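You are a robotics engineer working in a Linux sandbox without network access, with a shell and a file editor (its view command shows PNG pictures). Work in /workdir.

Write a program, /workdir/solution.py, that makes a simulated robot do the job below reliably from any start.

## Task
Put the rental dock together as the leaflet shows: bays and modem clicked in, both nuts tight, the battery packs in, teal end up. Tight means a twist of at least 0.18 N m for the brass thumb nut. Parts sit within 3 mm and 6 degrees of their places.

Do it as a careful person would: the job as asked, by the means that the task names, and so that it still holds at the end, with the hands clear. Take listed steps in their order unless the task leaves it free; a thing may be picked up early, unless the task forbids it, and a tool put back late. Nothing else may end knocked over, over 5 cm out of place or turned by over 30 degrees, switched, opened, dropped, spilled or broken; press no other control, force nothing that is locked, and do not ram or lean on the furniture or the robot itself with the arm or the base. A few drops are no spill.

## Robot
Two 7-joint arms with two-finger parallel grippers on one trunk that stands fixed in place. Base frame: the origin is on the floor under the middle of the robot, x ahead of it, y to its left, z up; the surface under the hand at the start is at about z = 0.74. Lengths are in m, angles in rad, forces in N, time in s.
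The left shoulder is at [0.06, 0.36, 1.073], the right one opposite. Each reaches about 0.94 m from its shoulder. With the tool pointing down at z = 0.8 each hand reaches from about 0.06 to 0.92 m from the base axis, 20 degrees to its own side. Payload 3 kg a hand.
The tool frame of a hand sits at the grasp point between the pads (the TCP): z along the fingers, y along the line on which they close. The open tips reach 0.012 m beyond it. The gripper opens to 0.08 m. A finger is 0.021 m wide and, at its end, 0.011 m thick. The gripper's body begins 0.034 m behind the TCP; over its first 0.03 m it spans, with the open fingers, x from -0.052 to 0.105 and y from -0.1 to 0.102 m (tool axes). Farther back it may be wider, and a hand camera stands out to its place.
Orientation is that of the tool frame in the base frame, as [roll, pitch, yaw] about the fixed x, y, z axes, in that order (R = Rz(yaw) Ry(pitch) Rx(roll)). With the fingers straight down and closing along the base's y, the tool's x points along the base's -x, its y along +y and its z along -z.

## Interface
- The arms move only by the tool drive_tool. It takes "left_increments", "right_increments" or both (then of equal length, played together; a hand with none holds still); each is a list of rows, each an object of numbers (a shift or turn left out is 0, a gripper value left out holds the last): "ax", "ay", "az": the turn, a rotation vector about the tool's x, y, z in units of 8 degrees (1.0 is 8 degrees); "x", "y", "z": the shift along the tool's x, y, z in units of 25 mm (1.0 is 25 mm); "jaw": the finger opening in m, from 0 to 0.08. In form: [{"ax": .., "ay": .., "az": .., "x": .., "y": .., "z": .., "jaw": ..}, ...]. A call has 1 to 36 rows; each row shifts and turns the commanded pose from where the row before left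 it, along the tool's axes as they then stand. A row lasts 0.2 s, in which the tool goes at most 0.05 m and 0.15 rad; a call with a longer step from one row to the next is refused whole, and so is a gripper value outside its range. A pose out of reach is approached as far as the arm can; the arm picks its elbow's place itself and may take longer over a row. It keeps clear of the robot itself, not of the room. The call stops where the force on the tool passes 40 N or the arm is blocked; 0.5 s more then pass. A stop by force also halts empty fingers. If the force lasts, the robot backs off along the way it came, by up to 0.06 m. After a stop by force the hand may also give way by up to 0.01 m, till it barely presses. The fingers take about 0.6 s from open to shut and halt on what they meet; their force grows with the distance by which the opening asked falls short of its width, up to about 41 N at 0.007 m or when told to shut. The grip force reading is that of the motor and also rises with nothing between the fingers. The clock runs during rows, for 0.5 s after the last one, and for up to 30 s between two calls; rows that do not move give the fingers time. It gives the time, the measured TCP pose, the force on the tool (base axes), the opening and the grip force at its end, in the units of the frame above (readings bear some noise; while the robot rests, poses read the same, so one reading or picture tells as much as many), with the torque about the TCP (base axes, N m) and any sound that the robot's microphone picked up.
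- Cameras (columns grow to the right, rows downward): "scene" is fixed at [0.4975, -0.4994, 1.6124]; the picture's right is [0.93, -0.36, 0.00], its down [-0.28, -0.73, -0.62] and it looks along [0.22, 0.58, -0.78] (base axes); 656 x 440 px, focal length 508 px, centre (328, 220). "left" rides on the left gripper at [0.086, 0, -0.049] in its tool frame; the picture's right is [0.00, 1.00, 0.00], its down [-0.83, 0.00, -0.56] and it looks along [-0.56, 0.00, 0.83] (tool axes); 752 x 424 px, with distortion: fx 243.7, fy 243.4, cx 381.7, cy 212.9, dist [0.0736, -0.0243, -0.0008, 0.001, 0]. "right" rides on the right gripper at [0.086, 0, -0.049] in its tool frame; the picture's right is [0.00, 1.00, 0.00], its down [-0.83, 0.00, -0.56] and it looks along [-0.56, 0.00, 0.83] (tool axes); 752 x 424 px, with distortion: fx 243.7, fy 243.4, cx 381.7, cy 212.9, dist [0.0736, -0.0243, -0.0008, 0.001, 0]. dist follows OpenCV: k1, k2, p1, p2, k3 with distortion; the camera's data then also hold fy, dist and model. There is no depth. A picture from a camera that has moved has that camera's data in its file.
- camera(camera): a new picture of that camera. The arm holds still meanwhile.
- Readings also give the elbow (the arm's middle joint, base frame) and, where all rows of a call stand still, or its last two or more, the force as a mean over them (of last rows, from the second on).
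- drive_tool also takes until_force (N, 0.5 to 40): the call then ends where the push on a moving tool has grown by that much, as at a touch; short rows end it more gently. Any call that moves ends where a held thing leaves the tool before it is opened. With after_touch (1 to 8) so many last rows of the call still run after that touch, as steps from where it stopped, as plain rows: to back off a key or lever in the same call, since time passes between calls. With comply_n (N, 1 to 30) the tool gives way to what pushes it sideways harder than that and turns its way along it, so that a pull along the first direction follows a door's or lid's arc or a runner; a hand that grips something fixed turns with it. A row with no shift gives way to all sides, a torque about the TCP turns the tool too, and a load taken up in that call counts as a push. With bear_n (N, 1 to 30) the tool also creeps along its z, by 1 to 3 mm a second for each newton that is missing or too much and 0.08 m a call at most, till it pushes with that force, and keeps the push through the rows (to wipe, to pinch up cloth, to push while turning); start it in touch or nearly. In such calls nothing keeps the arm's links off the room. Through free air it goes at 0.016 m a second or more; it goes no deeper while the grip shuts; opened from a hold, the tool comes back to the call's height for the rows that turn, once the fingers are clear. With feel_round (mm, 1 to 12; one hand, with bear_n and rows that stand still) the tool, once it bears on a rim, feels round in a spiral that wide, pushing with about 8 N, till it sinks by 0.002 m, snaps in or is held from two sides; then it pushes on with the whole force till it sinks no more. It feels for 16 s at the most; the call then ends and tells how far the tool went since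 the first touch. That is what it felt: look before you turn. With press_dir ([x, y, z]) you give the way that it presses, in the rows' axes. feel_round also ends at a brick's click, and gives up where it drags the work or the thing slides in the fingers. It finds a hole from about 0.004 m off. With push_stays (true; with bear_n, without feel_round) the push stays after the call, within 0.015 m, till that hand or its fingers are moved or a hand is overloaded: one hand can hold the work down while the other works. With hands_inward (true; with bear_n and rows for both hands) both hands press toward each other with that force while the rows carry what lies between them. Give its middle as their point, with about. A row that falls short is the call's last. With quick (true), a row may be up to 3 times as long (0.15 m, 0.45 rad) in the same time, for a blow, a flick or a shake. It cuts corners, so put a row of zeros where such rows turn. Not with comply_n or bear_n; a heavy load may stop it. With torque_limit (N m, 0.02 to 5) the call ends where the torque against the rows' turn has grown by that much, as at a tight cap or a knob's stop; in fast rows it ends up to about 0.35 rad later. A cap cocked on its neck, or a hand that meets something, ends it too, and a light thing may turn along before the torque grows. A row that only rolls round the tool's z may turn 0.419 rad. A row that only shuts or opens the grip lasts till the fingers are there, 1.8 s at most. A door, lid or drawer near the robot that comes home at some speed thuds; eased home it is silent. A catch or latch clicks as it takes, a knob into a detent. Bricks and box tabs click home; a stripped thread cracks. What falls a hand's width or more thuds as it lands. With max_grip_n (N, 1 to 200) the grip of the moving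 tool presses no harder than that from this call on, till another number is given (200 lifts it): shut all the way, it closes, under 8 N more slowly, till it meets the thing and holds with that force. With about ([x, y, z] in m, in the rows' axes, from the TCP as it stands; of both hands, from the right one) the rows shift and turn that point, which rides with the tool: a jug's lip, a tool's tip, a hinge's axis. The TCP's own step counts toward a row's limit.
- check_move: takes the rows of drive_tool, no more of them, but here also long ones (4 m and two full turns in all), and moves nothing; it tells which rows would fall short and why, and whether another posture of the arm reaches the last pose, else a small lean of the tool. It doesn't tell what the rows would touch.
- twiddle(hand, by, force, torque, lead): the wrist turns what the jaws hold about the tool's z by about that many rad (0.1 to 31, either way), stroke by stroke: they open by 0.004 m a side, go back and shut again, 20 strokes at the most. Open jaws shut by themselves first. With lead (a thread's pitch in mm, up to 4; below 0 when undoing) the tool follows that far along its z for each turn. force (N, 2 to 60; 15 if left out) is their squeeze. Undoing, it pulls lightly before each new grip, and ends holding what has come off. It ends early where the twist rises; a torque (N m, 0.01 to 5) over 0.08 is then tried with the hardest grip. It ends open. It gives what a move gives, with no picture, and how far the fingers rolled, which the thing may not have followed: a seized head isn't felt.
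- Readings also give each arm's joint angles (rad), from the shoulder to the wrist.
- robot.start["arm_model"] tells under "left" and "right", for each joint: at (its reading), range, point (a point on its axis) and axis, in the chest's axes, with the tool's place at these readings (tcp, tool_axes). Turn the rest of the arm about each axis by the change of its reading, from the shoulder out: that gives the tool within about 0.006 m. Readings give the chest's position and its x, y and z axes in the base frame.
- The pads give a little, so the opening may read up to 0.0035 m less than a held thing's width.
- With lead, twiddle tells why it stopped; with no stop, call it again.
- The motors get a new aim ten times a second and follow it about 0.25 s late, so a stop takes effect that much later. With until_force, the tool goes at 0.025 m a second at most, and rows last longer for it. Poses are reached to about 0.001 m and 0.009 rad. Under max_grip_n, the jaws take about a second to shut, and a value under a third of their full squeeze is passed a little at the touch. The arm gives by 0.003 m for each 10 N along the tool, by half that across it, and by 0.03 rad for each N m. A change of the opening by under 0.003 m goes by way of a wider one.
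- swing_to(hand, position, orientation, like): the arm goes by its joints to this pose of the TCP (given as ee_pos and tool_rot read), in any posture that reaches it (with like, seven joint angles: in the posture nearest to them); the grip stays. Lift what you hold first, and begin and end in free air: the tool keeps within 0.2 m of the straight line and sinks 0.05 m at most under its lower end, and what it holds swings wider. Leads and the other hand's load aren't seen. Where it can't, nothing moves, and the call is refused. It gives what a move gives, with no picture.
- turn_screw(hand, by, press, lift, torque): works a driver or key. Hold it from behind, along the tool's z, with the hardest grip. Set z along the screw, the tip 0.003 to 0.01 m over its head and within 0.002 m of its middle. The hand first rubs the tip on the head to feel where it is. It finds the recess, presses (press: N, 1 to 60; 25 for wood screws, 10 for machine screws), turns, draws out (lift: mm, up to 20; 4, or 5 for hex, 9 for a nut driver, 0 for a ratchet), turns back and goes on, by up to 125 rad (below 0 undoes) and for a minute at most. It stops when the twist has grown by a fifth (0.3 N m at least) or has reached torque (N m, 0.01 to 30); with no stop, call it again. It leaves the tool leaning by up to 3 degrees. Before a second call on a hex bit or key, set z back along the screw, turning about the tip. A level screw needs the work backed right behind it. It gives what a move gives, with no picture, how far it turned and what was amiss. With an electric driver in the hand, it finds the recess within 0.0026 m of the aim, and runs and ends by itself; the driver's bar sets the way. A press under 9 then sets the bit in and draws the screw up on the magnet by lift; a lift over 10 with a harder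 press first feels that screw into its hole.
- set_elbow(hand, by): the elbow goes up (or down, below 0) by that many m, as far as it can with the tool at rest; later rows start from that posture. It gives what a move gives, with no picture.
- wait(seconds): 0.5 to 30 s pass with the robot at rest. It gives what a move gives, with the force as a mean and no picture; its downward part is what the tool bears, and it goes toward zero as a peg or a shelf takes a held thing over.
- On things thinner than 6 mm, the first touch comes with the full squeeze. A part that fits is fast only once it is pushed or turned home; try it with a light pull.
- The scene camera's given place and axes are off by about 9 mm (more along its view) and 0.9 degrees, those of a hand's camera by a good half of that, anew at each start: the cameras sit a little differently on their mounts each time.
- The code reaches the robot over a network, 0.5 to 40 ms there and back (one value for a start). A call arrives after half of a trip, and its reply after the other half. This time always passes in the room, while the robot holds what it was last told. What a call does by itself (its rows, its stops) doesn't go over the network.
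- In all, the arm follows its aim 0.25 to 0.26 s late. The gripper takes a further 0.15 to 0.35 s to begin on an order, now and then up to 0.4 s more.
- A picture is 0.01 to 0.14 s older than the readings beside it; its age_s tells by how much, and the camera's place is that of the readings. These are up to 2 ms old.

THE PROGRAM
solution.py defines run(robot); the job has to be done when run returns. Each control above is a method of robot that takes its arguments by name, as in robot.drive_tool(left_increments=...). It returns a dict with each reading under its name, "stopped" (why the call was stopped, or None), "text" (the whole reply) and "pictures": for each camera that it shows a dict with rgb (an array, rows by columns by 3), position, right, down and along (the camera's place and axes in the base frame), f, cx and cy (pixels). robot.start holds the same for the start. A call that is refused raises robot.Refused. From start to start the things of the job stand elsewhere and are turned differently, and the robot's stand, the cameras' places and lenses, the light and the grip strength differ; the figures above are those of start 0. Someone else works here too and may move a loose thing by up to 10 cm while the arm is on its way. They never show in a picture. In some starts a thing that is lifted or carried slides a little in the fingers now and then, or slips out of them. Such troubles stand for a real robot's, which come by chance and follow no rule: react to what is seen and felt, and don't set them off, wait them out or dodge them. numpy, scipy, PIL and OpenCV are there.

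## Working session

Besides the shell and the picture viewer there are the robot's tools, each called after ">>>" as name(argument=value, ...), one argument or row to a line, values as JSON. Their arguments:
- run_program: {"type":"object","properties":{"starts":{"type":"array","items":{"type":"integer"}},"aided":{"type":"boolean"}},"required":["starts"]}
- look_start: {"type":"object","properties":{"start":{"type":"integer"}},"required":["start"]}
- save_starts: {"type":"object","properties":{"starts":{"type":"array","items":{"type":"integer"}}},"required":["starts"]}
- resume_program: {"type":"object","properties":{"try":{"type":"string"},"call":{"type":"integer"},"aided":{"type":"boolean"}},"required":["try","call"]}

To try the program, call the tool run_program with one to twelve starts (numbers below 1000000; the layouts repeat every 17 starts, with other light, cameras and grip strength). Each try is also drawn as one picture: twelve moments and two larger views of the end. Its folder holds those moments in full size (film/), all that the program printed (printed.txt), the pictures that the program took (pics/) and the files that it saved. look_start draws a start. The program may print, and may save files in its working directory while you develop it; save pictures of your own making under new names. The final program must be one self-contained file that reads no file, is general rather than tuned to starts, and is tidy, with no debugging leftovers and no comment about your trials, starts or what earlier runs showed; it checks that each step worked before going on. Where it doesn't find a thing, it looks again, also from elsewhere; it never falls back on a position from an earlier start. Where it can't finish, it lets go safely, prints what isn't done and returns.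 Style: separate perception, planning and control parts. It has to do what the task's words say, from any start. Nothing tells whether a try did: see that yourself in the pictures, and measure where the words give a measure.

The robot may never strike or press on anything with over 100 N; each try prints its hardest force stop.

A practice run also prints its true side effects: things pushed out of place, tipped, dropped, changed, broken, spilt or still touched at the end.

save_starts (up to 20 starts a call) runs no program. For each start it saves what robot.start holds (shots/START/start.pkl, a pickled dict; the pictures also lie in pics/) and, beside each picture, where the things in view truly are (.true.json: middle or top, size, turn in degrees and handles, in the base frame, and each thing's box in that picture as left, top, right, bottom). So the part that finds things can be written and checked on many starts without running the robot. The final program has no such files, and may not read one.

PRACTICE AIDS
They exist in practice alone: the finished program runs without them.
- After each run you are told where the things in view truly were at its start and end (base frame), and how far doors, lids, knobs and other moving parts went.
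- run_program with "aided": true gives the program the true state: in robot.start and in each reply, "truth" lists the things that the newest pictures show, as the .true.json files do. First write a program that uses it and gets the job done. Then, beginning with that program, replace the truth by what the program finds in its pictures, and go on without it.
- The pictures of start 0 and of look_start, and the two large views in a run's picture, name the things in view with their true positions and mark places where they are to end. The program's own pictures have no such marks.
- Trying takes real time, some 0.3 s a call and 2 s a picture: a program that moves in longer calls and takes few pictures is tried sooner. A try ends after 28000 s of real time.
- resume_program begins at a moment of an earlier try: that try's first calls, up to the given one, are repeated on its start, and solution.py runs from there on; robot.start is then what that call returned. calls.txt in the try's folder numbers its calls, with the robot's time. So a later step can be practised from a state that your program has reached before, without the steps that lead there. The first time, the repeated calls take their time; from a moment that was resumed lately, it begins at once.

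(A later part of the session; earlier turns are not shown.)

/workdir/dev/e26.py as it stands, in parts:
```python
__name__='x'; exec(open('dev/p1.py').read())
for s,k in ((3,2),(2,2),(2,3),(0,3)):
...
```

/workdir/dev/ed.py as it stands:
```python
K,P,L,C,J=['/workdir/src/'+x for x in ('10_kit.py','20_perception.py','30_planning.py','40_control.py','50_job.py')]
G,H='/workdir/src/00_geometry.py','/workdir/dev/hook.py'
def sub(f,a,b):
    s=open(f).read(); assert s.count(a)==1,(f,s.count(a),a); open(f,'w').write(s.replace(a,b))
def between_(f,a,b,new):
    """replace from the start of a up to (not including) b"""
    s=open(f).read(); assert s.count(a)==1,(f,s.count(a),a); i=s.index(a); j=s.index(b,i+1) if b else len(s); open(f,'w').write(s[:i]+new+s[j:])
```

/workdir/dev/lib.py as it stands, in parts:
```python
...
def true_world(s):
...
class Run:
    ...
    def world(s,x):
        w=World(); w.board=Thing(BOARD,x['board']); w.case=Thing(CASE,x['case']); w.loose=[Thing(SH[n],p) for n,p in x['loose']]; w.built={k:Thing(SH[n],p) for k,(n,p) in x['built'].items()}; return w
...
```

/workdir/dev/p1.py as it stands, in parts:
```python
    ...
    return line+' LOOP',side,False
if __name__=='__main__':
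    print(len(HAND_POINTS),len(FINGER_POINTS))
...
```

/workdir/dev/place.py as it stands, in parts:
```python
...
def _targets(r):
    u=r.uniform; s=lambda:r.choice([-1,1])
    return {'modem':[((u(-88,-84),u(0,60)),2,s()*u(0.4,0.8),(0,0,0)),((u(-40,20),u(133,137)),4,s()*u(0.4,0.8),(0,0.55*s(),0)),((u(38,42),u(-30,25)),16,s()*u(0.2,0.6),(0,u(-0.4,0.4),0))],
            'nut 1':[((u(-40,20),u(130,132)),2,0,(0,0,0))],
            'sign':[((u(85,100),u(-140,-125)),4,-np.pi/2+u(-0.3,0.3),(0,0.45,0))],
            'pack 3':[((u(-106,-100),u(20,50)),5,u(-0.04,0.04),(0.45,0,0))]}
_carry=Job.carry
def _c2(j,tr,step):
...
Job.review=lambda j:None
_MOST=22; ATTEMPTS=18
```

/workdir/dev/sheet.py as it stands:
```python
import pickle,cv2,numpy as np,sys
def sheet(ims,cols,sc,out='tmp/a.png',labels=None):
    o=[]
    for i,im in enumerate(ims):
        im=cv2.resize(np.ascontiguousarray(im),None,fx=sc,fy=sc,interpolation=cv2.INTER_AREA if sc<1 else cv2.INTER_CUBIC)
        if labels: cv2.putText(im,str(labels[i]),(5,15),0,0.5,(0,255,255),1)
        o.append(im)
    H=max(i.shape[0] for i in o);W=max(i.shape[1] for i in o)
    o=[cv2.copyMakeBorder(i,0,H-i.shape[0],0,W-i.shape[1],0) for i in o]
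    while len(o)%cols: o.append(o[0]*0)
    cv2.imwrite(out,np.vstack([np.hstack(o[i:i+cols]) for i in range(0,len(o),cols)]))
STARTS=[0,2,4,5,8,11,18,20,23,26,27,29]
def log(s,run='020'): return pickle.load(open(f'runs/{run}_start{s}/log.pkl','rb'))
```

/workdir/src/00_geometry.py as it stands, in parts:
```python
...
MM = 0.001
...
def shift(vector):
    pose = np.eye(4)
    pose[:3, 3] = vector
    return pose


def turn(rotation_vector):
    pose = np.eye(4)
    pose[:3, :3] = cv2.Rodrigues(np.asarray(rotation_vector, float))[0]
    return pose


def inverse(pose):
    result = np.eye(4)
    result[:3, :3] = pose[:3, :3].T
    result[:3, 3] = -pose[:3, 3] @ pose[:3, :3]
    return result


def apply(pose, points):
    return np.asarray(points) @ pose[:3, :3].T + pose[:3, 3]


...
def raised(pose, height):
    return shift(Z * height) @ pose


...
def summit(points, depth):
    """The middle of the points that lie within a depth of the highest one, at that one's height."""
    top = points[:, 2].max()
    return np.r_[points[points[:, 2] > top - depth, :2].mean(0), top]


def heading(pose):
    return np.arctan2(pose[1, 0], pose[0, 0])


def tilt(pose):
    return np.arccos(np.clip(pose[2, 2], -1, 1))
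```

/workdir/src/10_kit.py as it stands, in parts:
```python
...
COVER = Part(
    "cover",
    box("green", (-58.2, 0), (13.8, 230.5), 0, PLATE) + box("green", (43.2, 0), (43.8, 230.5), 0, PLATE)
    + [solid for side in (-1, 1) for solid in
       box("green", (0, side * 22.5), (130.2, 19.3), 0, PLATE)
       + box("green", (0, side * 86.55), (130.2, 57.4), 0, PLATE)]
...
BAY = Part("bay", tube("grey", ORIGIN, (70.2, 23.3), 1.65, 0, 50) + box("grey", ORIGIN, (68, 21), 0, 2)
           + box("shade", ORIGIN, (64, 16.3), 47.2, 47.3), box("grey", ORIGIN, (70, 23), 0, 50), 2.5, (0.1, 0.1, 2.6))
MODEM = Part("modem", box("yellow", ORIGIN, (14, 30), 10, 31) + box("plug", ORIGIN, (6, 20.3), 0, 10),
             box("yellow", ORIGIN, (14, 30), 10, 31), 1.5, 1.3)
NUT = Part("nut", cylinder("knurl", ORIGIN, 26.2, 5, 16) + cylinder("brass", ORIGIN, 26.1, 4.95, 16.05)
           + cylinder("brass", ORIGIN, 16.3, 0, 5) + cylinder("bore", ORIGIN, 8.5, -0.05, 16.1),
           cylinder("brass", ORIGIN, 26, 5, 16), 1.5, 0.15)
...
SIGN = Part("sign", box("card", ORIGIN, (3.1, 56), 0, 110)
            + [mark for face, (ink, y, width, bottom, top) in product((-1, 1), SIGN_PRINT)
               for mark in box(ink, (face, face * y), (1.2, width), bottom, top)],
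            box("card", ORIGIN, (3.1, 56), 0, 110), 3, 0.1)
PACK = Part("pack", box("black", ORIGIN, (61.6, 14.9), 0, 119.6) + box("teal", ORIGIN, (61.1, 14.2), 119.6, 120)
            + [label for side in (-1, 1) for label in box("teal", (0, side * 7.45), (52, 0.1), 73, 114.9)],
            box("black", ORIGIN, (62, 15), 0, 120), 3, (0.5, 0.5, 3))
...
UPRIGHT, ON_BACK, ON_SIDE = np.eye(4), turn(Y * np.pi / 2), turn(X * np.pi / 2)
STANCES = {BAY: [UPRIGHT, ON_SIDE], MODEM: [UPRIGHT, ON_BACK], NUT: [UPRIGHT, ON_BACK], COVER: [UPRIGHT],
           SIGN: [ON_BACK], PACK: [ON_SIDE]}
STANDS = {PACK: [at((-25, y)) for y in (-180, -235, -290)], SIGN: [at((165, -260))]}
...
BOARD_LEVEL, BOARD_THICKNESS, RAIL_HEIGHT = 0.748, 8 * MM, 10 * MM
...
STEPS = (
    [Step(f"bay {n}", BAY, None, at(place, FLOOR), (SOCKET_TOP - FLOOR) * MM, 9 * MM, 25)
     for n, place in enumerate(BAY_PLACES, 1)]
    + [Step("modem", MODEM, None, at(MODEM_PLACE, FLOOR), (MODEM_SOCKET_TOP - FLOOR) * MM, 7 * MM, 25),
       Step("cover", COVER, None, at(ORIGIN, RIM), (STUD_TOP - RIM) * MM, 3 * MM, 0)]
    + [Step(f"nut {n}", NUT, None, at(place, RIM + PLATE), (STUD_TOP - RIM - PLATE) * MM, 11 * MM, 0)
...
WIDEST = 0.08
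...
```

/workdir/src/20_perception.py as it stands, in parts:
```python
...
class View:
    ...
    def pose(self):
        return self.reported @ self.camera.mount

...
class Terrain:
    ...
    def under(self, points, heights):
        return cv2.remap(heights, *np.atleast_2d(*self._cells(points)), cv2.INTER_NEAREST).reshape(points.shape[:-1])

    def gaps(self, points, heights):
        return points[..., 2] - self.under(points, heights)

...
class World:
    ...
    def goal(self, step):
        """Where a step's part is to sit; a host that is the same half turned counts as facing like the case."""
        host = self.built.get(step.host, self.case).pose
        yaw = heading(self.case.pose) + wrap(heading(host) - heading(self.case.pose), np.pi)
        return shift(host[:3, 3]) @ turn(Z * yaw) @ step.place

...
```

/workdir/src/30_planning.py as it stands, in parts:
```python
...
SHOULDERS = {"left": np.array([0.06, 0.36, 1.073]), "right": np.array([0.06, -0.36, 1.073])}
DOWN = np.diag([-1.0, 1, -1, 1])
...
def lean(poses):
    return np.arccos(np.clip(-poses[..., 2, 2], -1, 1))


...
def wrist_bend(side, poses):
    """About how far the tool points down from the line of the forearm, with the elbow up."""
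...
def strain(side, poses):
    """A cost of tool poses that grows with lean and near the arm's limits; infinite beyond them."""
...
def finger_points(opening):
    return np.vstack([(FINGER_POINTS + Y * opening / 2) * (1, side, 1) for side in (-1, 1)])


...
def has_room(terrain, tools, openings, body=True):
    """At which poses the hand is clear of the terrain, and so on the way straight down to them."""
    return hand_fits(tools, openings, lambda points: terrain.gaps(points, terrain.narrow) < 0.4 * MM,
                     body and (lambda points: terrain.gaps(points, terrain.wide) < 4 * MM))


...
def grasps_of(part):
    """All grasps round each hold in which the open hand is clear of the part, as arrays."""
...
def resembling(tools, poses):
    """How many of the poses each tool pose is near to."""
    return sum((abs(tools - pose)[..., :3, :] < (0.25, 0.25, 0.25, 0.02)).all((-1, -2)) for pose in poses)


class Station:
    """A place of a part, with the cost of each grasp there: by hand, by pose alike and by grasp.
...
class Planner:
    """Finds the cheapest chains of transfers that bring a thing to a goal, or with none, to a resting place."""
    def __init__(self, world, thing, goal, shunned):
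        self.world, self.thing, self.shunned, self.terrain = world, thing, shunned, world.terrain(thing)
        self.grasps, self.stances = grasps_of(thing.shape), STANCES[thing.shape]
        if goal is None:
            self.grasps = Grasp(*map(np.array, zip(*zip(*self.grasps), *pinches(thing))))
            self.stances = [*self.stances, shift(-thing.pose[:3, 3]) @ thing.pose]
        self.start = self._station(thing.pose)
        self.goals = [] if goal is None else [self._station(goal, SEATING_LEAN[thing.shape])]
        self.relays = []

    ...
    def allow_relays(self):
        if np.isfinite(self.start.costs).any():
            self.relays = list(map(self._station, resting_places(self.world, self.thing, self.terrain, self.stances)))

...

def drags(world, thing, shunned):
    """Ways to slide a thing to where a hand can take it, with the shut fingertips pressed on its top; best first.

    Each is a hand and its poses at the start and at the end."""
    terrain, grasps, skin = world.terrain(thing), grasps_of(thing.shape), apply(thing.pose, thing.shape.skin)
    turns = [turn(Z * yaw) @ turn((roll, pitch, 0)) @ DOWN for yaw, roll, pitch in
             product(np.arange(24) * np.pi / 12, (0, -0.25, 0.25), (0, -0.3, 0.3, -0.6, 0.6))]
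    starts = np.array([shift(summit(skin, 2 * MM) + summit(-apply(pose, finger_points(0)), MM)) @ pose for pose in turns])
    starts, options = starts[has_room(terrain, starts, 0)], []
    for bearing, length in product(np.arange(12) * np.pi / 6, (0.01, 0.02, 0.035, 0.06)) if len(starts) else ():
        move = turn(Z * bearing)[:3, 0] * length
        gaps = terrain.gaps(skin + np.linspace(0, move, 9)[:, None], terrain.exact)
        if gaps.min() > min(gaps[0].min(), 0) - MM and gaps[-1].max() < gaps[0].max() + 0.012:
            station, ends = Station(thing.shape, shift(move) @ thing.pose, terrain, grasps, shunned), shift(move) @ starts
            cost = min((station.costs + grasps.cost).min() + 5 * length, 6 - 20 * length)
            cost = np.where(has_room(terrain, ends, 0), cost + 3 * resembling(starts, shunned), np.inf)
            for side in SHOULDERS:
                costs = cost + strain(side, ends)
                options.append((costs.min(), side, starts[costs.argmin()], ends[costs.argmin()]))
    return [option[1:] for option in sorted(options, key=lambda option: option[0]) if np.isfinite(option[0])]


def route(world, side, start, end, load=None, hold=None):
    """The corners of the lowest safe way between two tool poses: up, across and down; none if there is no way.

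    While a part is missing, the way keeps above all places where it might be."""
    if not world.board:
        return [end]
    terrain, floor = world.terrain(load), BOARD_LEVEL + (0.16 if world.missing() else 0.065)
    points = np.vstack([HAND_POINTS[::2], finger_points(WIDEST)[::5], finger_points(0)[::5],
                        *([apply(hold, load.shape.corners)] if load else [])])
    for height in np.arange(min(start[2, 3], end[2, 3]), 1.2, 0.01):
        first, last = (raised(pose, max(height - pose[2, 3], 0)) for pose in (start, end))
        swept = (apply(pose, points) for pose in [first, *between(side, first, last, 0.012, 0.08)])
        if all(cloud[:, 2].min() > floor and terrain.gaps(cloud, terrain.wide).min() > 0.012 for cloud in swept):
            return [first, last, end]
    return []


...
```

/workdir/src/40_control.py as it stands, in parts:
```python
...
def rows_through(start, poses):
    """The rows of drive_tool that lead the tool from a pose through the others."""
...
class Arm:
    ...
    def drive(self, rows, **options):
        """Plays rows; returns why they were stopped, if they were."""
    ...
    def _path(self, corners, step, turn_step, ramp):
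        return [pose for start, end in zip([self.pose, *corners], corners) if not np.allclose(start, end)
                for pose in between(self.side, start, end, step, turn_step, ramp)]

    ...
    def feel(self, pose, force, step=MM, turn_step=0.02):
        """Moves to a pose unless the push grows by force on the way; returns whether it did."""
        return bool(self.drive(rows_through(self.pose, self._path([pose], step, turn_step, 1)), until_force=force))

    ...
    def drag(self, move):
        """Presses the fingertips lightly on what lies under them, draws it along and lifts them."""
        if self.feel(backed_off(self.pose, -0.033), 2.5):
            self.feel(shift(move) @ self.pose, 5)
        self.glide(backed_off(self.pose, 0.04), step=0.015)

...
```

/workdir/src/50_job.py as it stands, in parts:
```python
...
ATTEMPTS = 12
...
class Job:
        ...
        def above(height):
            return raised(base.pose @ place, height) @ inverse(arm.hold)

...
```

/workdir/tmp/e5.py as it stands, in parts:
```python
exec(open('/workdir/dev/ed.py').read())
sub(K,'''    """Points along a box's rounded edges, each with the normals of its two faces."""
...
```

View /workdir/tmp/a.png

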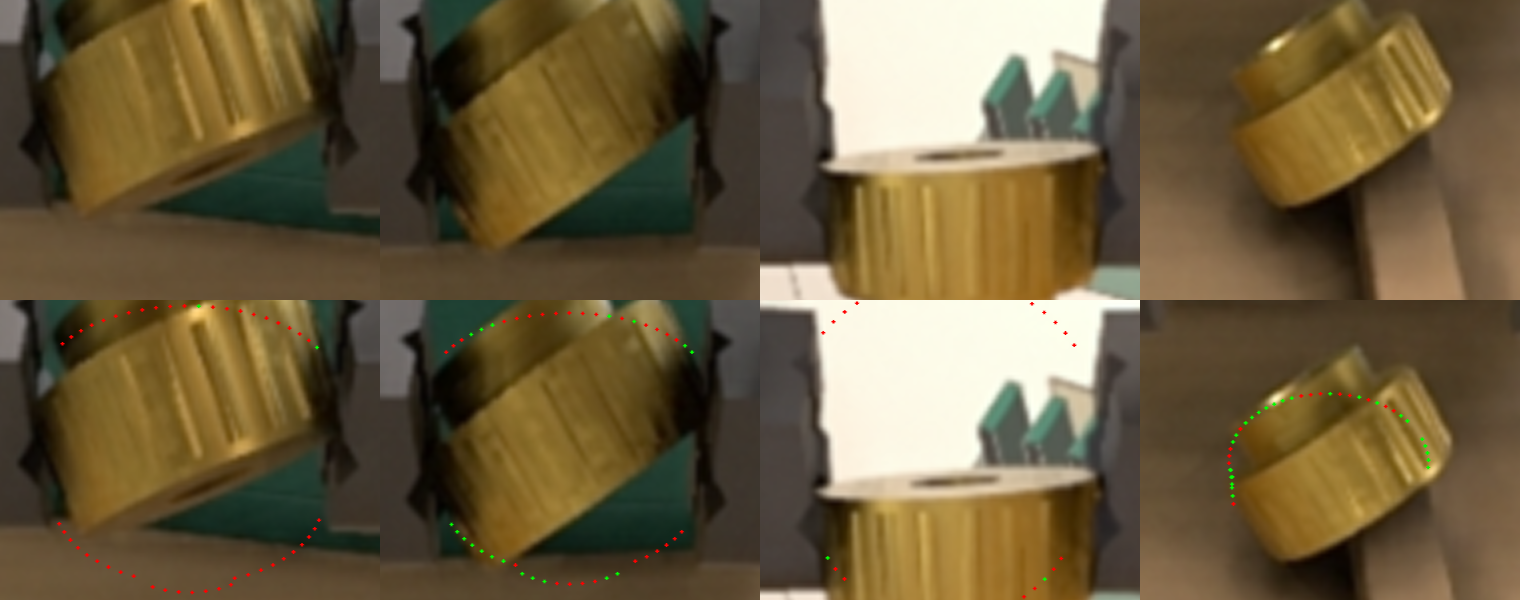

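```bash
cd /workdir && export OMP_NUM_THREADS=1 OPENBLAS_NUM_THREADS=1; python - <<'E'
exec(open('dev/ed.py').read())
between_(L,'def drags(world, thing','def route(world','''def fingertip_poses(point):
    """Tool poses, upright and leaning, in which the shut fingertips press on a point from above."""
    turns = [turn(Z * yaw) @ turn((roll, pitch, 0)) @ DOWN for yaw, roll, pitch in
             product(np.arange(24) * np.pi / 12, (0, -0.25, 0.25), (0, -0.3, 0.3, -0.6, 0.6))]
    return np.array([shift(point + summit(-apply(pose, finger_points(0)), MM)) @ pose for pose in turns])


def drags(world, thing, shunned):
    """Ways to slide a thing to where a hand can take it, best first: each a hand and its first and last pose."""
    terrain, grasps, skin = world.terrain(thing), grasps_of(thing.shape), apply(thing.pose, thing.shape.skin)
    base, options = thing.middle + np.array([X, Y, -X, -Y]) * 0.012, []
    presses = fingertip_poses(summit(skin, 2 * MM))
    presses = presses[has_room(terrain, presses, 0)]
    for bearing in heading(world.case.pose) + np.arange(16) * np.pi / 8:
        starts = presses
        for length in np.arange(1, 15) * 0.015:
            move = shift(turn(Z * bearing)[:3, 0] * length)
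            sunk = [(terrain.gaps(points, terrain.exact) < -2 * MM).mean() for points in (skin, apply(move, skin))]
            starts = starts[has_room(terrain, move @ starts, 0)]
            ground = terrain.under(apply(move, base), terrain.exact)
            if not len(starts) or sunk[1] > sunk[0] + 0.005 or ground.min() < BOARD_LEVEL - MM:
                break
            cost = (Station(thing.shape, move @ thing.pose, terrain, grasps, shunned).costs + grasps.cost).min()
            for side in SHOULDERS:
                costs = cost + 5 * length + strain(side, move @ starts) + 3 * resembling(starts, shunned)
                options.append((costs.min(), side, starts[costs.argmin()], move @ starts[costs.argmin()]))
    return [option[1:] for option in sorted(options, key=lambda option: option[0]) if np.isfinite(option[0])]


''')
sub(L,'''        if goal is None:
            self.grasps''','''        if goal is None and max(thing.shape.size) < WIDEST:
            self.grasps''')
sub(C,'''            self.feel(shift(move) @ self.pose, 5)
''','''            poses = [self.pose] * 5 + self._path([shift(move) @ self.pose], 7 * MM, 0.1, 3)
            self.drive(rows_through(self.pose, poses), bear_n=5, press_dir=(-self.pose[2, :3]).tolist())
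''')
E
cat > dev/d1.py <<'E'
exec(open('dev/lib.py').read())
for name,n in (('032_start68',709),('032_start69',928),('032_start74',504),('032_start68',995),('032_start69',1273),('032_start74',729)):
    R=Run(name); w=R.world(min([s for s in R.d['states'] if s['calls']>=n],key=lambda s:s['calls'])['world']); t=[t for t in w.loose if tilt(t.pose)>1][0]
    t0=time.time(); D=drags(w,t,[]); print(name,t.shape.name,len(D),'%.0fs'%(time.time()-t0),[(s,((b-a)[:2,3]*1e3).round(),lean(a).round(1)) for s,a,b in D[:3]])
E
python dev/d1.py
```

```text
032_start68 sign 26 1s [('right', array([   1., -180.]), np.float64(0.0)), ('right', array([14.,  6.]), np.float64(0.0)), ('right', array([11., 11.]), np.float64(0.0))]
032_start69 sign 20 1s [('right', array([   0., -180.]), np.float64(0.0)), ('right', array([   0., -195.]), np.float64(0.0)), ('right', array([28., 12.]), np.float64(0.0))]
032_start74 sign 16 1s [('right', array([   3., -180.]), np.float64(0.3)), ('right', array([   3., -165.]), np.float64(0.3)), ('right', array([55., 24.]), np.float64(0.3))]
032_start68 pack 32 1s [('left', array([  1., -60.]), np.float64(0.0)), ('right', array([  1., -60.]), np.float64(0.0)), ('left', array([   2., -180.]), np.float64(0.0))]
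032_start69 pack 16 0s [('left', array([  1., -60.]), np.float64(0.3)), ('right', array([  1., -60.]), np.float64(0.3)), ('left', array([ -2., 210.]), np.float64(0.6))]
032_start74 pack 0 0s []
```

```bash
cd /workdir && export OMP_NUM_THREADS=1 OPENBLAS_NUM_THREADS=1; sed -i 's/costs = cost + 5 \* length + strain/costs = cost + 15 * length + strain/' src/30_planning.py; cat >> dev/d1.py <<'E'
T=w.terrain(t); skin=apply(t.pose,t.shape.skin); print(vec(inverse(w.case.pose)@shift(t.middle)),vec(inverse(w.case.pose)@w.board.pose),summit(skin,2*MM),t.middle)
P=fingertip_poses(summit(skin,2*MM)); print(has_room(T,P,0).sum(),has_room(T,P,0,False).sum())
E
python dev/d1.py
```

```text
032_start68 sign 26 1s [('right', array([14.,  6.]), np.float64(0.0)), ('right', array([11., 11.]), np.float64(0.0)), ('right', array([28., 12.]), np.float64(0.0))]
032_start69 sign 20 1s [('right', array([28., 12.]), np.float64(0.0)), ('right', array([42., 17.]), np.float64(0.0)), ('right', array([32., 32.]), np.float64(0.0))]
032_start74 sign 16 1s [('right', array([55., 24.]), np.float64(0.3)), ('right', array([42., 43.]), np.float64(0.3)), ('right', array([41., 18.]), np.float64(0.3))]
032_start68 pack 32 1s [('left', array([  1., -60.]), np.float64(0.0)), ('right', array([  1., -60.]), np.float64(0.0)), ('left', array([  1., -75.]), np.float64(0.0))]
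032_start69 pack 16 0s [('left', array([  1., -60.]), np.float64(0.3)), ('right', array([  1., -60.]), np.float64(0.3)), ('left', array([ -1., 135.]), np.float64(0.6))]
032_start74 pack 0 0s []
[-101.78  -28.8     5.83    0.      0.03   -1.06] [ 1.92  2.61 -0.   -0.    0.   -1.05] [ 0.57 -0.11  0.77] [ 0.55 -0.07  0.75]
0 12
```

```bash
cd /workdir && export OMP_NUM_THREADS=1 OPENBLAS_NUM_THREADS=1; sed -i 's/summit(skin, 2 \* MM)/summit(skin, 6 * MM)/' src/30_planning.py; python dev/d1.py | sed -n 4,6p; python - <<'E'
s=open('/workdir/dev/place.py').read()
a=s.index("    return {'modem'"); b=s.index("_carry=Job.carry")
s=s[:a]+'''    return {'sign':[((u(85,100),u(-140,-125)),4,-np.pi/2+u(-0.3,0.3),(0,0.45,0))],
            'pack 3':[((u(-106,-100),u(20,50)),5,u(-0.04,0.04),(0.45,0,0))] if r.random()<0.6 else [((u(40,60),u(-150,-130)),5,u(-0.3,0.3),(0.45,0,0))]}
'''+s[b:]
s=s.replace("_MOST=22; ATTEMPTS=18","_MOST=11\n_STEPS=STEPS\n")
open('/workdir/dev/place.py','w').write(s)
E
python mk.py dev extra=dev/place.py
```

```text
032_start68 pack 32 1s [('left', array([  1., -60.]), np.float64(0.0)), ('right', array([  1., -60.]), np.float64(0.0)), ('left', array([  1., -75.]), np.float64(0.0))]
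032_start69 pack 16 0s [('left', array([  1., -60.]), np.float64(0.0)), ('right', array([  1., -60.]), np.float64(0.0)), ('left', array([ -1., 135.]), np.float64(0.3))]
032_start74 pack 16 0s [('left', array([  1., -60.]), np.float64(0.0)), ('right', array([  1., -60.]), np.float64(0.0)), ('left', array([  1., -75.]), np.float64(0.0))]
```

>>> run_program(
  starts=[70,72,75,76],
  aided=true,
)

```text
start 70: the program ran to its end; ended at 1110 s after 784 calls; force stops 0; side effects: none; picture: runs/033_start70/film.png
truly, at the start (base frame, m): dock cover middle [0.884, -0.18, 0.77], turned 101.0 degrees; rent sign middle [0.865, -0.35, 0.803], turned -90.0 degrees; slim battery pack middle [0.675, -0.27, 0.808], turned -90.0 degrees; slim battery pack middle [0.675, -0.325, 0.808], turned -90.0 degrees; slim battery pack middle [0.675, -0.38, 0.808], turned -90.0 degrees; charging bay middle [0.651, 0.261, 0.773], turned -172.0 degrees; charging bay middle [0.765, 0.274, 0.773], turned -152.0 degrees; charging bay middle [0.897, 0.122, 0.773], turned 13.0 degrees; modem plug middle [0.594, 0.04, 0.763], turned 161.0 degrees; brass thumb nut middle [0.772, 0.058, 0.756], turned 165.0 degrees; brass thumb nut middle [0.705, 0.313, 0.752], turned -5.0 degrees; rental dock case middle [0.7, -0.09, 0.783], turned -90.0 degrees; rental dock board middle [0.785, -0.09, 0.758], turned -90.0 degrees
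truly, at the end (base frame, m): dock cover middle [0.7, -0.09, 0.807], turned -89.0 degrees; rent sign middle [0.749, -0.09, 0.855], turned -89.0 degrees; slim battery pack middle [0.684, -0.044, 0.828], turned -89.0 degrees; slim battery pack middle [0.685, -0.089, 0.828], turned -90.0 degrees; slim battery pack middle [0.685, -0.135, 0.828], turned 91.0 degrees; charging bay middle [0.685, -0.045, 0.785], turned 90.0 degrees; charging bay middle [0.685, -0.09, 0.785], turned -90.0 degrees; charging bay middle [0.685, -0.135, 0.785], turned 90.0 degrees; brass thumb nut middle [0.685, 0.005, 0.815], turned -93.0 degrees; brass thumb nut middle [0.685, -0.185, 0.815], turned -100.0 degrees
sign: placed
pack 3: placed
The dock is put together.

start 72: the program ran to its end; ended at 2157 s after 1356 calls; force stops 0; side effects: none; picture: runs/033_start72/film.png
truly, at the start (base frame, m): dock cover middle [0.849, 0.022, 0.769], turned -102.0 degrees; rent sign middle [0.815, -0.35, 0.803], turned -90.0 degrees; slim battery pack middle [0.625, -0.27, 0.808], turned -90.0 degrees; slim battery pack middle [0.625, -0.325, 0.808], turned -90.0 degrees; slim battery pack middle [0.625, -0.38, 0.808], turned -90.0 degrees; charging bay middle [0.8, 0.205, 0.773], turned 141.0 degrees; charging bay middle [0.703, 0.276, 0.773], turned 38.0 degrees; charging bay middle [0.556, 0.14, 0.773], turned -46.0 degrees; modem plug middle [0.638, 0.258, 0.763], turned 6.0 degrees; brass thumb nut middle [0.632, 0.111, 0.756], turned -159.0 degrees; brass thumb nut middle [0.539, 0.068, 0.756], turned -51.0 degrees; rental dock case middle [0.65, -0.09, 0.783], turned -90.0 degrees; rental dock board middle [0.735, -0.09, 0.758], turned -90.0 degrees
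truly, at the end (base frame, m): dock cover middle [0.65, -0.089, 0.807], turned -89.0 degrees; rent sign middle [0.699, -0.088, 0.855], turned -89.0 degrees; slim battery pack middle [0.635, -0.045, 0.828], turned -90.0 degrees; slim battery pack middle [0.635, -0.09, 0.828], turned -90.0 degrees; slim battery pack middle [0.636, -0.135, 0.828], turned 90.0 degrees; charging bay middle [0.635, -0.09, 0.785], turned -90.0 degrees; charging bay middle [0.635, -0.135, 0.785], turned 90.0 degrees; charging bay middle [0.635, -0.045, 0.785], turned 90.0 degrees; brass thumb nut middle [0.649, 0.169, 0.756], turned 83.0 degrees; brass thumb nut middle [0.635, 0.005, 0.815], turned 159.0 degrees
cover: the cover slipped out of the fingers
nut 1: the nut slipped out of the fingers
nut 1: the nut slipped out of the fingers
sign: placed
sign: the sign slipped out of the fingers
pack 3: placed
pack 3: the pack slipped out of the fingers
The dock is put together.

start 75: the program ran to its end; ended at 1063 s after 737 calls; force stops 0; side effects: none; picture: runs/033_start75/film.png
truly, at the start (base frame, m): dock cover middle [0.82, 0.06, 0.771], turned -90.0 degrees; rent sign middle [0.815, -0.2, 0.803], turned -90.0 degrees; slim battery pack middle [0.625, -0.12, 0.808], turned -90.0 degrees; slim battery pack middle [0.625, -0.175, 0.808], turned -90.0 degrees; slim battery pack middle [0.625, -0.23, 0.808], turned -90.0 degrees; charging bay middle [0.86, 0.297, 0.773], turned 143.0 degrees; charging bay middle [0.615, 0.252, 0.773], turned 5.0 degrees; charging bay middle [0.773, 0.364, 0.773], turned -145.0 degrees; modem plug middle [0.838, 0.219, 0.763], turned -98.0 degrees; brass thumb nut middle [0.652, 0.419, 0.756], turned 107.0 degrees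; brass thumb nut middle [0.744, 0.289, 0.756], turned 6.0 degrees; rental dock case middle [0.65, 0.06, 0.783], turned -90.0 degrees; rental dock board middle [0.735, 0.06, 0.758], turned -90.0 degrees
truly, at the end (base frame, m): dock cover middle [0.653, 0.063, 0.807], turned -92.0 degrees; rent sign middle [0.704, 0.062, 0.855], turned 88.0 degrees; slim battery pack middle [0.638, 0.109, 0.828], turned -91.0 degrees; slim battery pack middle [0.637, 0.064, 0.828], turned -92.0 degrees; slim battery pack middle [0.635, 0.019, 0.828], turned -92.0 degrees; charging bay middle [0.636, 0.018, 0.785], turned -92.0 degrees; charging bay middle [0.638, 0.108, 0.785], turned 88.0 degrees; charging bay middle [0.637, 0.063, 0.785], turned -92.0 degrees; brass thumb nut middle [0.634, -0.032, 0.815], turned -62.0 degrees; brass thumb nut middle [0.64, 0.158, 0.815], turned -70.0 degrees
sign: placed
pack 3: placed
The dock is put together.

start 76: the program ran to its end; ended at 1129 s after 802 calls; force stops 0; side effects: none; picture: runs/033_start76/film.png
truly, at the start (base frame, m): dock cover middle [0.846, -0.153, 0.771], turned -104.0 degrees; rent sign middle [0.815, -0.4, 0.803], turned -90.0 degrees; slim battery pack middle [0.625, -0.32, 0.808], turned -90.0 degrees; slim battery pack middle [0.625, -0.375, 0.808], turned -90.0 degrees; slim battery pack middle [0.625, -0.43, 0.808], turned -90.0 degrees; charging bay middle [0.658, 0.229, 0.773], turned -157.0 degrees; charging bay middle [0.558, 0.087, 0.773], turned 100.0 degrees; charging bay middle [0.623, 0.155, 0.773], turned -93.0 degrees; modem plug middle [0.532, -0.066, 0.763], turned 157.0 degrees; brass thumb nut middle [0.583, 0.208, 0.756], turned 131.0 degrees; brass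 thumb nut middle [0.55, 0.146, 0.756], turned 157.0 degrees; rental dock case middle [0.65, -0.14, 0.783], turned -90.0 degrees; rental dock board middle [0.735, -0.14, 0.758], turned -90.0 degrees
truly, at the end (base frame, m): dock cover middle [0.649, -0.141, 0.807], turned -89.0 degrees; rent sign middle [0.7, -0.141, 0.855], turned -89.0 degrees; slim battery pack middle [0.635, -0.095, 0.828], turned -90.0 degrees; slim battery pack middle [0.634, -0.14, 0.828], turned -90.0 degrees; slim battery pack middle [0.635, -0.187, 0.828], turned 90.0 degrees; charging bay middle [0.635, -0.186, 0.785], turned -90.0 degrees; charging bay middle [0.635, -0.096, 0.785], turned 90.0 degrees; charging bay middle [0.635, -0.141, 0.785], turned -90.0 degrees; brass thumb nut middle [0.636, -0.236, 0.815], turned 3.0 degrees; brass thumb nut middle [0.635, -0.046, 0.815], turned -115.0 degrees
sign: placed
pack 3: placed
The dock is put together.
```

```bash
cd /workdir && python dev/brief.py 033_start72 | cut -c1-160; echo; python dev/brief.py 033_start75 | tail -22 | cut -c1-160; for s in 70 76; do python dev/brief.py 033_start$s | grep -E "drag|plan|TROUBLE|sign \(|pack \(" | cut -c1-140; done
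```

```text
86 90 cover (0.849 0.021 0.769) 0.87 err(-0.0 -0.5 0.2) y-0 tilt3.6/4
235 324 plan left cover RELAY to (0.790 -0.070 0.759) t0 from (0.849 0.021 0.769) t4 w19 o27 lean 0.4/0.4 yaw -3.3/-3.1 cost 0.45 7s
250 347 TROUBLE in pick the cover slipped out of the fingers
266 371 cover (0.849 0.021 0.769) 0.85 err(0.2 -0.8 0.1) y0 tilt3.6/4
267 371 plan left cover RELAY to (0.790 -0.070 0.759) t0 from (0.849 0.021 0.769) t4 w19 o27 lean 0.4/0.4 yaw -3.3/-3.1 cost 0.45 9s
361 503 drive r (0.6360 0.0060 0.8596) F (0.1 0.0 -0.1) T-0.01 w 0.0002 row 19: the held thing left the tool
361 508 TROUBLE in lower the nut slipped out of the fingers
379 533 nut (0.659 0.069 0.757) 0.88 err(-0.1 -0.3 0.7) y0 tilt180.0/180
396 556 drive l (0.5913 0.0342 0.8477) F (0.0 0.2 0.0) T0.01 w 0.0003 row 14: the held thing left the tool
396 559 TROUBLE in lower the nut slipped out of the fingers
453 632 plan left nut RELAY to (0.650 0.170 0.765) t180 from (0.659 0.069 0.757) t180 w26 o34 lean 0.1/0.1 yaw -1.7/-0.7 cost 0.15 81s
491 707 plan left nut RELAY to (0.650 0.170 0.765) t180 from (0.650 0.170 0.757) t180 w26 o34 lean 0.0/0.0 yaw 1.0/1.0 cost 0.15 78s
525 778 plan left nut RELAY to (0.650 0.170 0.765) t180 from (0.650 0.170 0.757) t180 w26 o34 lean 0.0/0.0 yaw 1.0/1.0 cost 0.15 83s
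560 846 plan left nut RELAY to (0.650 0.170 0.765) t180 from (0.650 0.170 0.757) t180 w26 o34 lean 0.0/0.0 yaw 1.0/1.0 cost 0.15 82s
593 912 plan left nut RELAY to (0.650 0.170 0.765) t180 from (0.650 0.170 0.757) t180 w26 o34 lean 0.0/0.0 yaw 1.0/1.0 cost 0.15 78s
624 977 plan left nut RELAY to (0.650 0.170 0.765) t180 from (0.650 0.170 0.757) t180 w26 o34 lean 0.0/0.0 yaw 1.0/1.0 cost 0.15 74s
660 1045 plan left nut RELAY to (0.650 0.170 0.765) t180 from (0.650 0.170 0.757) t180 w26 o34 lean 0.0/0.0 yaw 1.0/1.0 cost 0.15 70s
695 1113 plan left nut RELAY to (0.650 0.170 0.765) t180 from (0.650 0.170 0.757) t180 w26 o34 lean 0.0/0.0 yaw -2.1/-2.1 cost 0.15 82s
731 1186 plan left nut RELAY to (0.650 0.170 0.765) t180 from (0.650 0.170 0.757) t180 w26 o34 lean 0.0/0.0 yaw -2.1/-2.1 cost 0.15 86s
764 1252 plan left nut RELAY to (0.650 0.170 0.765) t180 from (0.650 0.170 0.757) t180 w26 o34 lean 0.0/0.0 yaw -2.1/-2.1 cost 0.15 78s
801 1320 plan left nut RELAY to (0.650 0.170 0.765) t180 from (0.650 0.170 0.757) t180 w26 o34 lean 0.0/0.0 yaw -2.1/-2.1 cost 0.15 81s
836 1387 plan left nut RELAY to (0.650 0.170 0.765) t180 from (0.650 0.170 0.757) t180 w26 o34 lean 0.0/0.0 yaw -2.1/-2.1 cost 0.15 84s
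871 1455 GAVE UP nut 2
900 1498 INJECT place sign (99.0 -125.2) h5
903 1502 TROUBLE in advance placed
918 1519 sign (0.747 -0.268 0.750) 0.98 err(0.3 -0.5 1.2) y35 tilt90.0/90
918 1519 plan NONE
932 1538 drag right (21.2 21.2 0.0) lean 0.0
948 1567 sign (0.770 -0.248 0.750) 0.98 err(0.5 -0.2 0.6) y75 tilt89.1/90
948 1567 plan NONE
962 1584 drag right (-0.2 -195.0 0.0) lean 0.0
980 1618 sign (0.769 -0.444 0.750) 0.94 err(0.1 -0.1 1.2) y7 tilt90.0/90
1001 1647 drive r (0.7231 -0.2524 0.9189) F (-0.8 2.3 0.9) T-0.09 w 0.0 row 19: the held thing left the tool heard: thud
1001 1651 TROUBLE in lower the sign slipped out of the fingers
1017 1673 sign (0.756 -0.285 0.750) 0.95 err(0.0 -0.9 1.2) y-15 tilt90.0/90
1017 1673 plan NONE
1031 1691 drag right (-0.0 15.0 0.0) lean 0.0
1047 1720 sign (0.757 -0.270 0.750) 0.96 err(0.1 -0.6 1.2) y81 tilt90.0/90
1048 1720 plan right sign RELAY to (0.649 0.071 0.750) t90 from (0.757 -0.270 0.750) t90 w56 o64 lean 0.0/0.0 yaw 1.9/-0.8 cost 1.00 4s
1229 1969 INJECT place pack 3 (58.8 -134.7) h5
1232 1973 TROUBLE in advance placed
1247 1990 pack (0.723 -0.294 0.756) 0.74 err(0.6 -0.2 1.1) y64 tilt90.0/90
1248 1990 plan right pack RELAY to (0.652 0.067 0.756) t90 from (0.723 -0.294 0.756) t90 w62 o70 lean 0.0/0.0 yaw 1.1/-0.8 cost 0.75 8s
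1267 2019 drive r (0.6945 -0.1958 0.9399) F (-0.2 2.5 0.8) T-0.01 w 0.0 row 12: the held thing left the tool heard: thud
1267 2022 TROUBLE in lower the pack slipped out of the fingers
1280 2036 pack (0.724 -0.294 0.754) 0.95 err(0.2 -0.4 -0.6) y63 tilt88.5/90
1281 2036 plan right pack RELAY to (0.652 0.067 0.756) t90 from (0.724 -0.294 0.754) t88 w62 o70 lean 0.1/0.0 yaw 1.1/-0.8 cost 0.75 5s
1356 2157 end real 3637

261 356 FEEL [0.0004, 0.0, -0.0023]
292 414 FEEL [-0.0005, -0.0002, -0.0097]
352 496 INJECT place sign (90.5 -138.5) h8
355 500 TROUBLE in advance placed
372 519 sign (0.751 -0.133 0.750) 0.99 err(-0.3 -0.5 0.5) y-73 tilt88.0/90
372 519 plan NONE
384 535 drag right (-4.7 -164.9 0.0) lean 0.1
401 570 sign (0.748 -0.298 0.749) 1.00 err(0.2 -0.7 0.5) y-62 tilt90.4/90
440 629 follow#82 sign held ok 1.00/171 d (4.1 0.2 -0.7) (-0.3 -4.0 -0.3) err(-0.1 -0.5 0.0) y1 tilt4.0/4
605 851 INJECT place pack 3 (-101.9 41.7) h22
608 855 TROUBLE in advance placed
626 877 pack (0.541 0.053 0.756) 0.80 err(0.1 0.5 1.4) y-88 tilt90.0/90
626 877 plan NONE
638 900 drag left (-2.6 -90.0 0.0) lean 0.0
655 929 pack (0.540 -0.033 0.756) 0.75 err(-0.1 1.1 1.4) y-88 tilt90.0/90
658 938 plan right pack RELAY to (0.625 -0.230 0.748) t0 from (0.540 -0.033 0.756) t90 w62 o70 lean 0.4/1.2 yaw 1.6/1.6 cost 0.15 10s
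728 1030 FEEL [-0.0016, 0.0012, -0.0001]
737 1063 end real 1715
161 215 plan left bay RELAY to (0.781 0.189 0.748) t0 from (0.898 0.121 0.773) t0 w70 o78 lean 0.5/0.5 yaw 0.2/-0.0 cost 0.50 12s
230 310 plan left modem RELAY to (0.641 0.089 0.748) t0 from (0.594 0.039 0.764) t0 w14 o22 lean 0.0/0.0 yaw -3.5/-1.6 cost 0.10 13s
434 596 INJECT place sign (90.7 -134.3) h7
437 600 TROUBLE in advance placed
453 616 sign (0.802 -0.276 0.750) 0.95 err(0.9 -1.0 0.8) y-78 tilt90.0/90
453 616 plan NONE
465 633 drag right (10.6 10.6 0.0) lean 0.0
481 663 sign (0.813 -0.266 0.749) 0.93 err(1.1 -0.9 -0.4) y-46 tilt88.4/90
481 663 plan NONE
494 682 drag right (0.6 -180.0 0.0) lean 0.0
511 713 sign (0.815 -0.442 0.750) 0.95 err(0.4 -1.5 0.8) y-27 tilt90.0/90
512 713 plan right sign RELAY to (0.659 0.070 0.750) t90 from (0.815 -0.442 0.750) t90 w56 o64 lean 0.0/0.0 yaw 1.8/-0.8 cost 1.00 4s
690 966 TROUBLE in advance placed
705 985 pack (0.759 -0.291 0.756) 0.71 err(0.9 -0.0 0.7) y-76 tilt90.0/90
706 985 plan right pack RELAY to (0.663 0.067 0.756) t90 from (0.759 -0.291 0.756) t90 w62 o70 lean 0.0/0.0 yaw 1.8/-0.8 cost 0.00 5s
204 275 plan left modem RELAY to (0.589 0.040 0.749) t0 from (0.531 -0.066 0.764) t0 w14 o22 lean 0.0/0.0 yaw -3.5/0.0 cost 0.10 10s
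400 552 INJECT place sign (85.0 -131.8) h10
403 556 TROUBLE in advance placed
419 575 sign (0.734 -0.326 0.751) 0.99 err(-0.5 0.4 1.5) y32 tilt90.0/90
419 575 plan NONE
431 592 drag right (55.3 23.3 0.0) lean 0.2
448 624 sign (0.790 -0.303 0.751) 0.97 err(-1.1 -0.3 1.5) y80 tilt90.0/90
449 624 plan right sign RELAY to (0.608 0.001 0.751) t90 from (0.790 -0.303 0.751) t90 w56 o64 lean 0.0/0.0 yaw 1.5/-0.8 cost 1.00 5s
664 924 TROUBLE in advance placed
679 942 pack (0.548 -0.168 0.754) 0.79 err(-0.7 0.8 -0.7) y-88 tilt87.4/90
679 942 plan NONE
697 971 drag left (0.4 -60.0 0.0) lean 0.2
716 1004 pack (0.549 -0.228 0.756) 0.74 err(-0.5 1.4 1.4) y-88 tilt90.0/90
717 1004 plan right pack RELAY to (0.624 -0.320 0.749) t0 from (0.549 -0.228 0.756) t90 w62 o70 lean 0.4/1.2 yaw 1.6/-1.6 cost 0.15 7s
```

```bash
cd /workdir && export OMP_NUM_THREADS=1 OPENBLAS_NUM_THREADS=1; python dev/brief.py 033_start72 379 492 | grep -E "plan|check|==|REFUSED|nut \(" | cut -c1-200; cat > tmp/t.py <<'E'
exec(open('dev/lib.py').read())
R=Run('033_start72'); s=min([s for s in R.d['states'] if s['calls']>=488],key=lambda s:s['calls']); w=R.world(s['world']); t=[t for t in w.loose if t.shape is NUT][0]
step=[x for x in STEPS if x.name==s['step']][0]; print(step.name,t.middle,w.goal(step)[:3,3])
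t0=time.time(); P=Planner(w,t,w.goal(step),[]); P.allow_relays(); print(time.time()-t0,len(P.relays))
g=P.grasps
def show(st): 
    c=st.costs.min(1); return [(int(np.isfinite(c[h]).sum()),np.round(lean(st.poses[0]@g.pose[np.isfinite(c[h])]).max(),2) if np.isfinite(c[h]).any() else 0) for h in (0,1)]
print('start',show(P.start),'goal',show(P.goals[0]))
for st in P.relays:
    a=(st.costs.min(1)+P.start.costs.min(1)).min(); b=(st.costs.min(1)+P.goals[0].costs.min(1)).min()
    if np.isfinite(a) or np.isfinite(b): print(st.poses[0][:3,3],'t%.0f'%np.degrees(tilt(st.poses[0])),st.poses[0][:2,2],a,b)
E
python tmp/t.py
```

```text
379 533 nut (0.659 0.069 0.757) 0.88 err(-0.1 -0.3 0.7) y0 tilt180.0/180
379 533 == nut 1 state 13 real 822
380 533 plan left nut direct from (0.539 0.068 0.757) t0 w26 o34 lean 0.0/0.0 yaw -1.1/-3.1 cost 0.00 4s
412 580 nut (0.562 0.051 0.757) 0.82 err(0.4 0.0 0.7) y0 tilt0.0/0
412 580 == nut 1 state 14 real 880
413 580 plan left nut direct from (0.562 0.051 0.757) t0 w26 o34 lean 0.1/0.1 yaw -0.9/-3.1 cost 0.00 4s
452 632 == nut 1 state 15 real 942
452 632 == nut 2 state 16 real 942
453 632 plan left nut RELAY to (0.650 0.170 0.765) t180 from (0.659 0.069 0.757) t180 w26 o34 lean 0.1/0.1 yaw -1.7/-0.7 cost 0.15 81s
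490 707 == nut 2 state 17 real 1089
491 707 plan left nut RELAY to (0.650 0.170 0.765) t180 from (0.650 0.170 0.757) t180 w26 o34 lean 0.0/0.0 yaw 1.0/1.0 cost 0.15 78s
nut 2 [0.65 0.17 0.76] [ 0.64 -0.18  0.8 ]
7.868025779724121 45
start [(104, np.float64(0.84)), (104, np.float64(0.84))] goal [(302, np.float64(0.8)), (304, np.float64(0.8))]
[0.65 0.17 0.75] t0 [0. 0.] inf 0.015454996
[0.75 0.17 0.75] t0 [0. 0.] inf 0.015454996
[0.81 0.09 0.75] t0 [0. 0.] inf 0.02
[ 0.83 -0.05  0.75] t0 [0. 0.] inf 0.18013085
[ 0.83 -0.19  0.75] t0 [0. 0.] inf 0.020633517
[0.62 0.17 0.76] t90 [1. 0.] inf 1.234127
[0.64 0.16 0.76] t90 [0.71 0.71] inf 1.234127
[0.58 0.08 0.76] t90 [0.71 0.71] inf 1.234127
[0.65 0.16 0.76] t90 [0. 1.] inf 1.336122
[0.75 0.16 0.76] t90 [0. 1.] inf 1.3095261
[0.81 0.08 0.76] t90 [0. 1.] inf 1.3642323
[0.6  0.08 0.76] t90 [-0.71  0.71] inf 1.234127
[0.66 0.17 0.76] t90 [-1.  0.] inf 1.234127
[0.76 0.17 0.76] t90 [-1.  0.] inf 1.2589954
[0.76 0.18 0.76] t90 [-0.71 -0.71] inf 1.234127
[0.75 0.18 0.76] t90 [-0. -1.] inf 1.2541409
[0.64 0.18 0.76] t90 [ 0.71 -0.71] inf 1.2618864
```

```bash
cd /workdir && export OMP_NUM_THREADS=1 OPENBLAS_NUM_THREADS=1; cat >> tmp/t.py <<'E'
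pitch=np.round(np.arctan2(g.pose[:,0,2],-g.pose[:,2,2]),1)
def rng(st):
    ok=np.isfinite(st.costs.min((0,1)))&(g.width>0.02); return sorted(set(pitch[ok].tolist()))
print(rng(P.start)); print(rng(P.goals[0]))
for st in P.relays[5:12]: print(st.poses[0][:3,3],rng(st))
print(sorted(set(pitch[g.width>0.02].tolist())))
print(t.bottom,w.board.pose[2,3])
E
python tmp/t.py | tail -11
```

```text
[-3.1, -3.0, -2.9, -2.8, -2.7, -2.6, -2.5, -2.4, -2.3, 2.3, 2.4, 2.5, 2.6, 2.7, 2.8, 2.9, 3.0, 3.1]
[-0.8, -0.7, -0.6, -0.5, -0.4, -0.3, -0.2, -0.1, 0.0, 0.1, 0.2, 0.3, 0.4, 0.5, 0.6, 0.7, 0.8]
[0.62 0.17 0.76] [-2.1, -2.0, -1.9, -1.8, -1.7, -1.6, -1.5, -1.4, -1.3, -1.2, -1.1, -1.0, 0.7, 0.8, 0.9, 1.0, 1.1, 1.2, 1.3, 1.4, 1.5, 1.6, 1.7, 1.8, 1.9, 2.0, 2.1, 2.2, 2.3, 2.4, 2.5]
[0.72 0.17 0.76] [-2.1, -2.0, -1.9, -1.8, -1.7, -1.6, -1.5, -1.4, -1.3, -1.2, -1.1, 1.1, 1.2, 1.3, 1.4, 1.5, 1.6, 1.7, 1.8, 1.9, 2.0, 2.1, 2.2, 2.3, 2.4, 2.5]
[0.8  0.11 0.76] [-2.1, -2.0, -1.9, -1.8, -1.7, -1.6, -1.5, 1.6, 1.7, 1.8, 1.9, 2.0, 2.1, 2.2, 2.3, 2.4]
[0.82 0.01 0.76] [-2.1, -2.0, -1.9, -1.8]
[ 0.82 -0.09  0.76] [-2.0, -1.9, -1.8, -1.7, -1.6, 1.7, 1.8, 1.9, 2.0, 2.1, 2.2, 2.3]
[0.64 0.16 0.76] [-2.1, -2.0, -1.9, -1.8, -1.7, -1.6, -1.5, -1.4, -1.3, -1.2, -1.1, -1.0, 0.6, 0.7, 0.8, 0.9, 1.0, 1.1, 1.2, 1.3, 1.4, 1.5, 1.6, 1.7, 1.8, 1.9, 2.0, 2.1, 2.2, 2.3, 2.4]
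[0.74 0.16 0.76] [-2.1, -2.0, -1.9, -1.8, -1.7, -1.6, -1.5, -1.4, -1.3, -1.2, -1.1, -1.0, 0.9, 1.0, 1.1, 1.2, 1.3, 1.4, 1.5, 1.6, 1.7, 1.8, 1.9, 2.0, 2.1, 2.2, 2.3, 2.4]
[-3.1, -3.0, -2.9, -2.8, -2.7, -2.6, -2.5, -2.4, -2.3, -2.2, -2.1, -2.0, -1.9, -1.8, -1.7, -1.6, -1.5, -1.4, -1.3, -1.2, -1.1, -1.0, -0.9, -0.8, -0.7, -0.6, -0.5, -0.4, -0.3, -0.2, -0.1, 0.0, 0.1, 0.2, 0.3, 0.4, 0.5, 0.6, 0.7, 0.8, 0.9, 1.0, 1.1, 1.2, 1.3, 1.4, 1.5, 1.6, 1.7, 1.8, 1.9, 2.0, 2.1, 2.2, 2.3, 2.4, 2.5, 2.6, 2.7, 2.8, 2.9, 3.0, 3.1]
0.7486449480056767 0.7483759053914334
```

```bash
cd /workdir && export OMP_NUM_THREADS=1 OPENBLAS_NUM_THREADS=1; cat > dev/d3.py <<'E'
# Monte Carlo of whole chains: d3.py N case... ; case = step:stance
__name__='x'; exec(open('dev/p1.py').read())
from multiprocessing import Pool
FL=turn(X*np.pi); ST=dict(up=UPRIGHT,back=ON_BACK,side=ON_SIDE,flip=FL); N=int(sys.argv[1]); _p=plans
def one(a):
    case,n=a; rng=np.random.default_rng(n); name,st=case.replace('_',' ').split(':'); L=int(rng.integers(17)); w=true_world(L)
    for step in STEPS:
        c=[t for t in w.loose if t.shape is step.part]
        if not c: return case,None,''
        t=min(c,key=lambda t:np.linalg.norm(t.middle-w.case.middle)); w.loose.remove(t)
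        if step.name==name: break
        t.pose=w.goal(step); w.built[step.name]=t
    T=w.terrain(); a,b=t.middle,w.goal(step)[:3,3]; g=grasps_of(t.shape)
    for k in range(300):
        p=a+(b-a)*rng.uniform(0,1)+rng.normal(size=3)*0.04
        t.pose=shift(p)@turn(Z*rng.uniform(0,7))@ST[st]@shift(-t.shape.middle); sk=apply(t.pose,t.shape.skin)
        t.pose=raised(t.pose,-T.gaps(sk,T.exact).min()); h=T.under(sk,T.exact)
        if (h>h.max()-1e-3).mean()>0.7 and h.min()>0.735 and np.isfinite(Station(t.shape,t.pose,T,g,[]).costs).any(): break
    w.loose.append(t); pos=apply(inverse(w.case.pose),t.middle).round(3)*1e3; line=''; worst=9
    for k in range(5):
        x=next(_p(w,[t],w.goal(step),np.zeros(2),[]),None)
        if x is None: return case,'NONE','L%d n%d %s %s'%(L,n,pos,line)
        e=np.array([t.pose,x.goal])@x.grasp.pose; worst=min(worst,wrist_bend(x.side,e).min()); line+='|%s t%.0f l%.1f/%.1f'%(x.side[0],np.degrees(tilt(x.goal)),*lean(e)); t.pose=x.goal
        if x.final: return case,'%d%s'%(k+1,'w'*int(worst<-0.56)),'L%d n%d %s %s bend %.2f'%(L,n,pos,line,worst)
    return case,'LOOP',line
if True:
    import __main__; __main__.one=one; one.__module__='__main__'; cv2.setNumThreads(1)
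    with Pool(2) as p:
        for case in sys.argv[2:]:
            t0=time.time(); r=p.map(one,[(case,n) for n in range(N)],1); k=[x[1] for x in r]; print(case,{a:k.count(a) for a in set(k)},'%.0fs'%(time.time()-t0),flush=True)
            for x in [x for x in r if x[1] in('NONE','LOOP') or 'w' in str(x[1])][:4]: print('    ',x[1],x[2])
E
python dev/d3.py 16 nut_2:flip; python - <<'E'
exec(open('dev/ed.py').read())
sub(K,'''STANCES = {BAY: [UPRIGHT, ON_SIDE], MODEM: [UPRIGHT, ON_BACK], NUT: [UPRIGHT, ON_BACK], COVER: [UPRIGHT],
           SIGN: [ON_BACK], PACK: [ON_SIDE]}''','''STANCES = {BAY: [UPRIGHT, ON_SIDE], MODEM: [UPRIGHT, ON_BACK], NUT: [UPRIGHT, ON_BACK, turn(Y * 1.8)],
           COVER: [UPRIGHT], SIGN: [ON_BACK], PACK: [ON_SIDE]}''')
E
python dev/d3.py 16 nut_2:flip
```

```text
nut_2:flip {'2w': 1, '2': 2, 'NONE': 13} 60s
     NONE L14 n0 [168. 179.   8.] 
     NONE L8 n1 [-72. 257.   8.] 
     NONE L14 n2 [191. 216.   8.] 
     NONE L13 n3 [ 67. 156.   8.] 
nut_2:flip {'2': 1, 'NONE': 1, '3': 14} 190s
     NONE L10 n12 [164.  31.   8.] 
```

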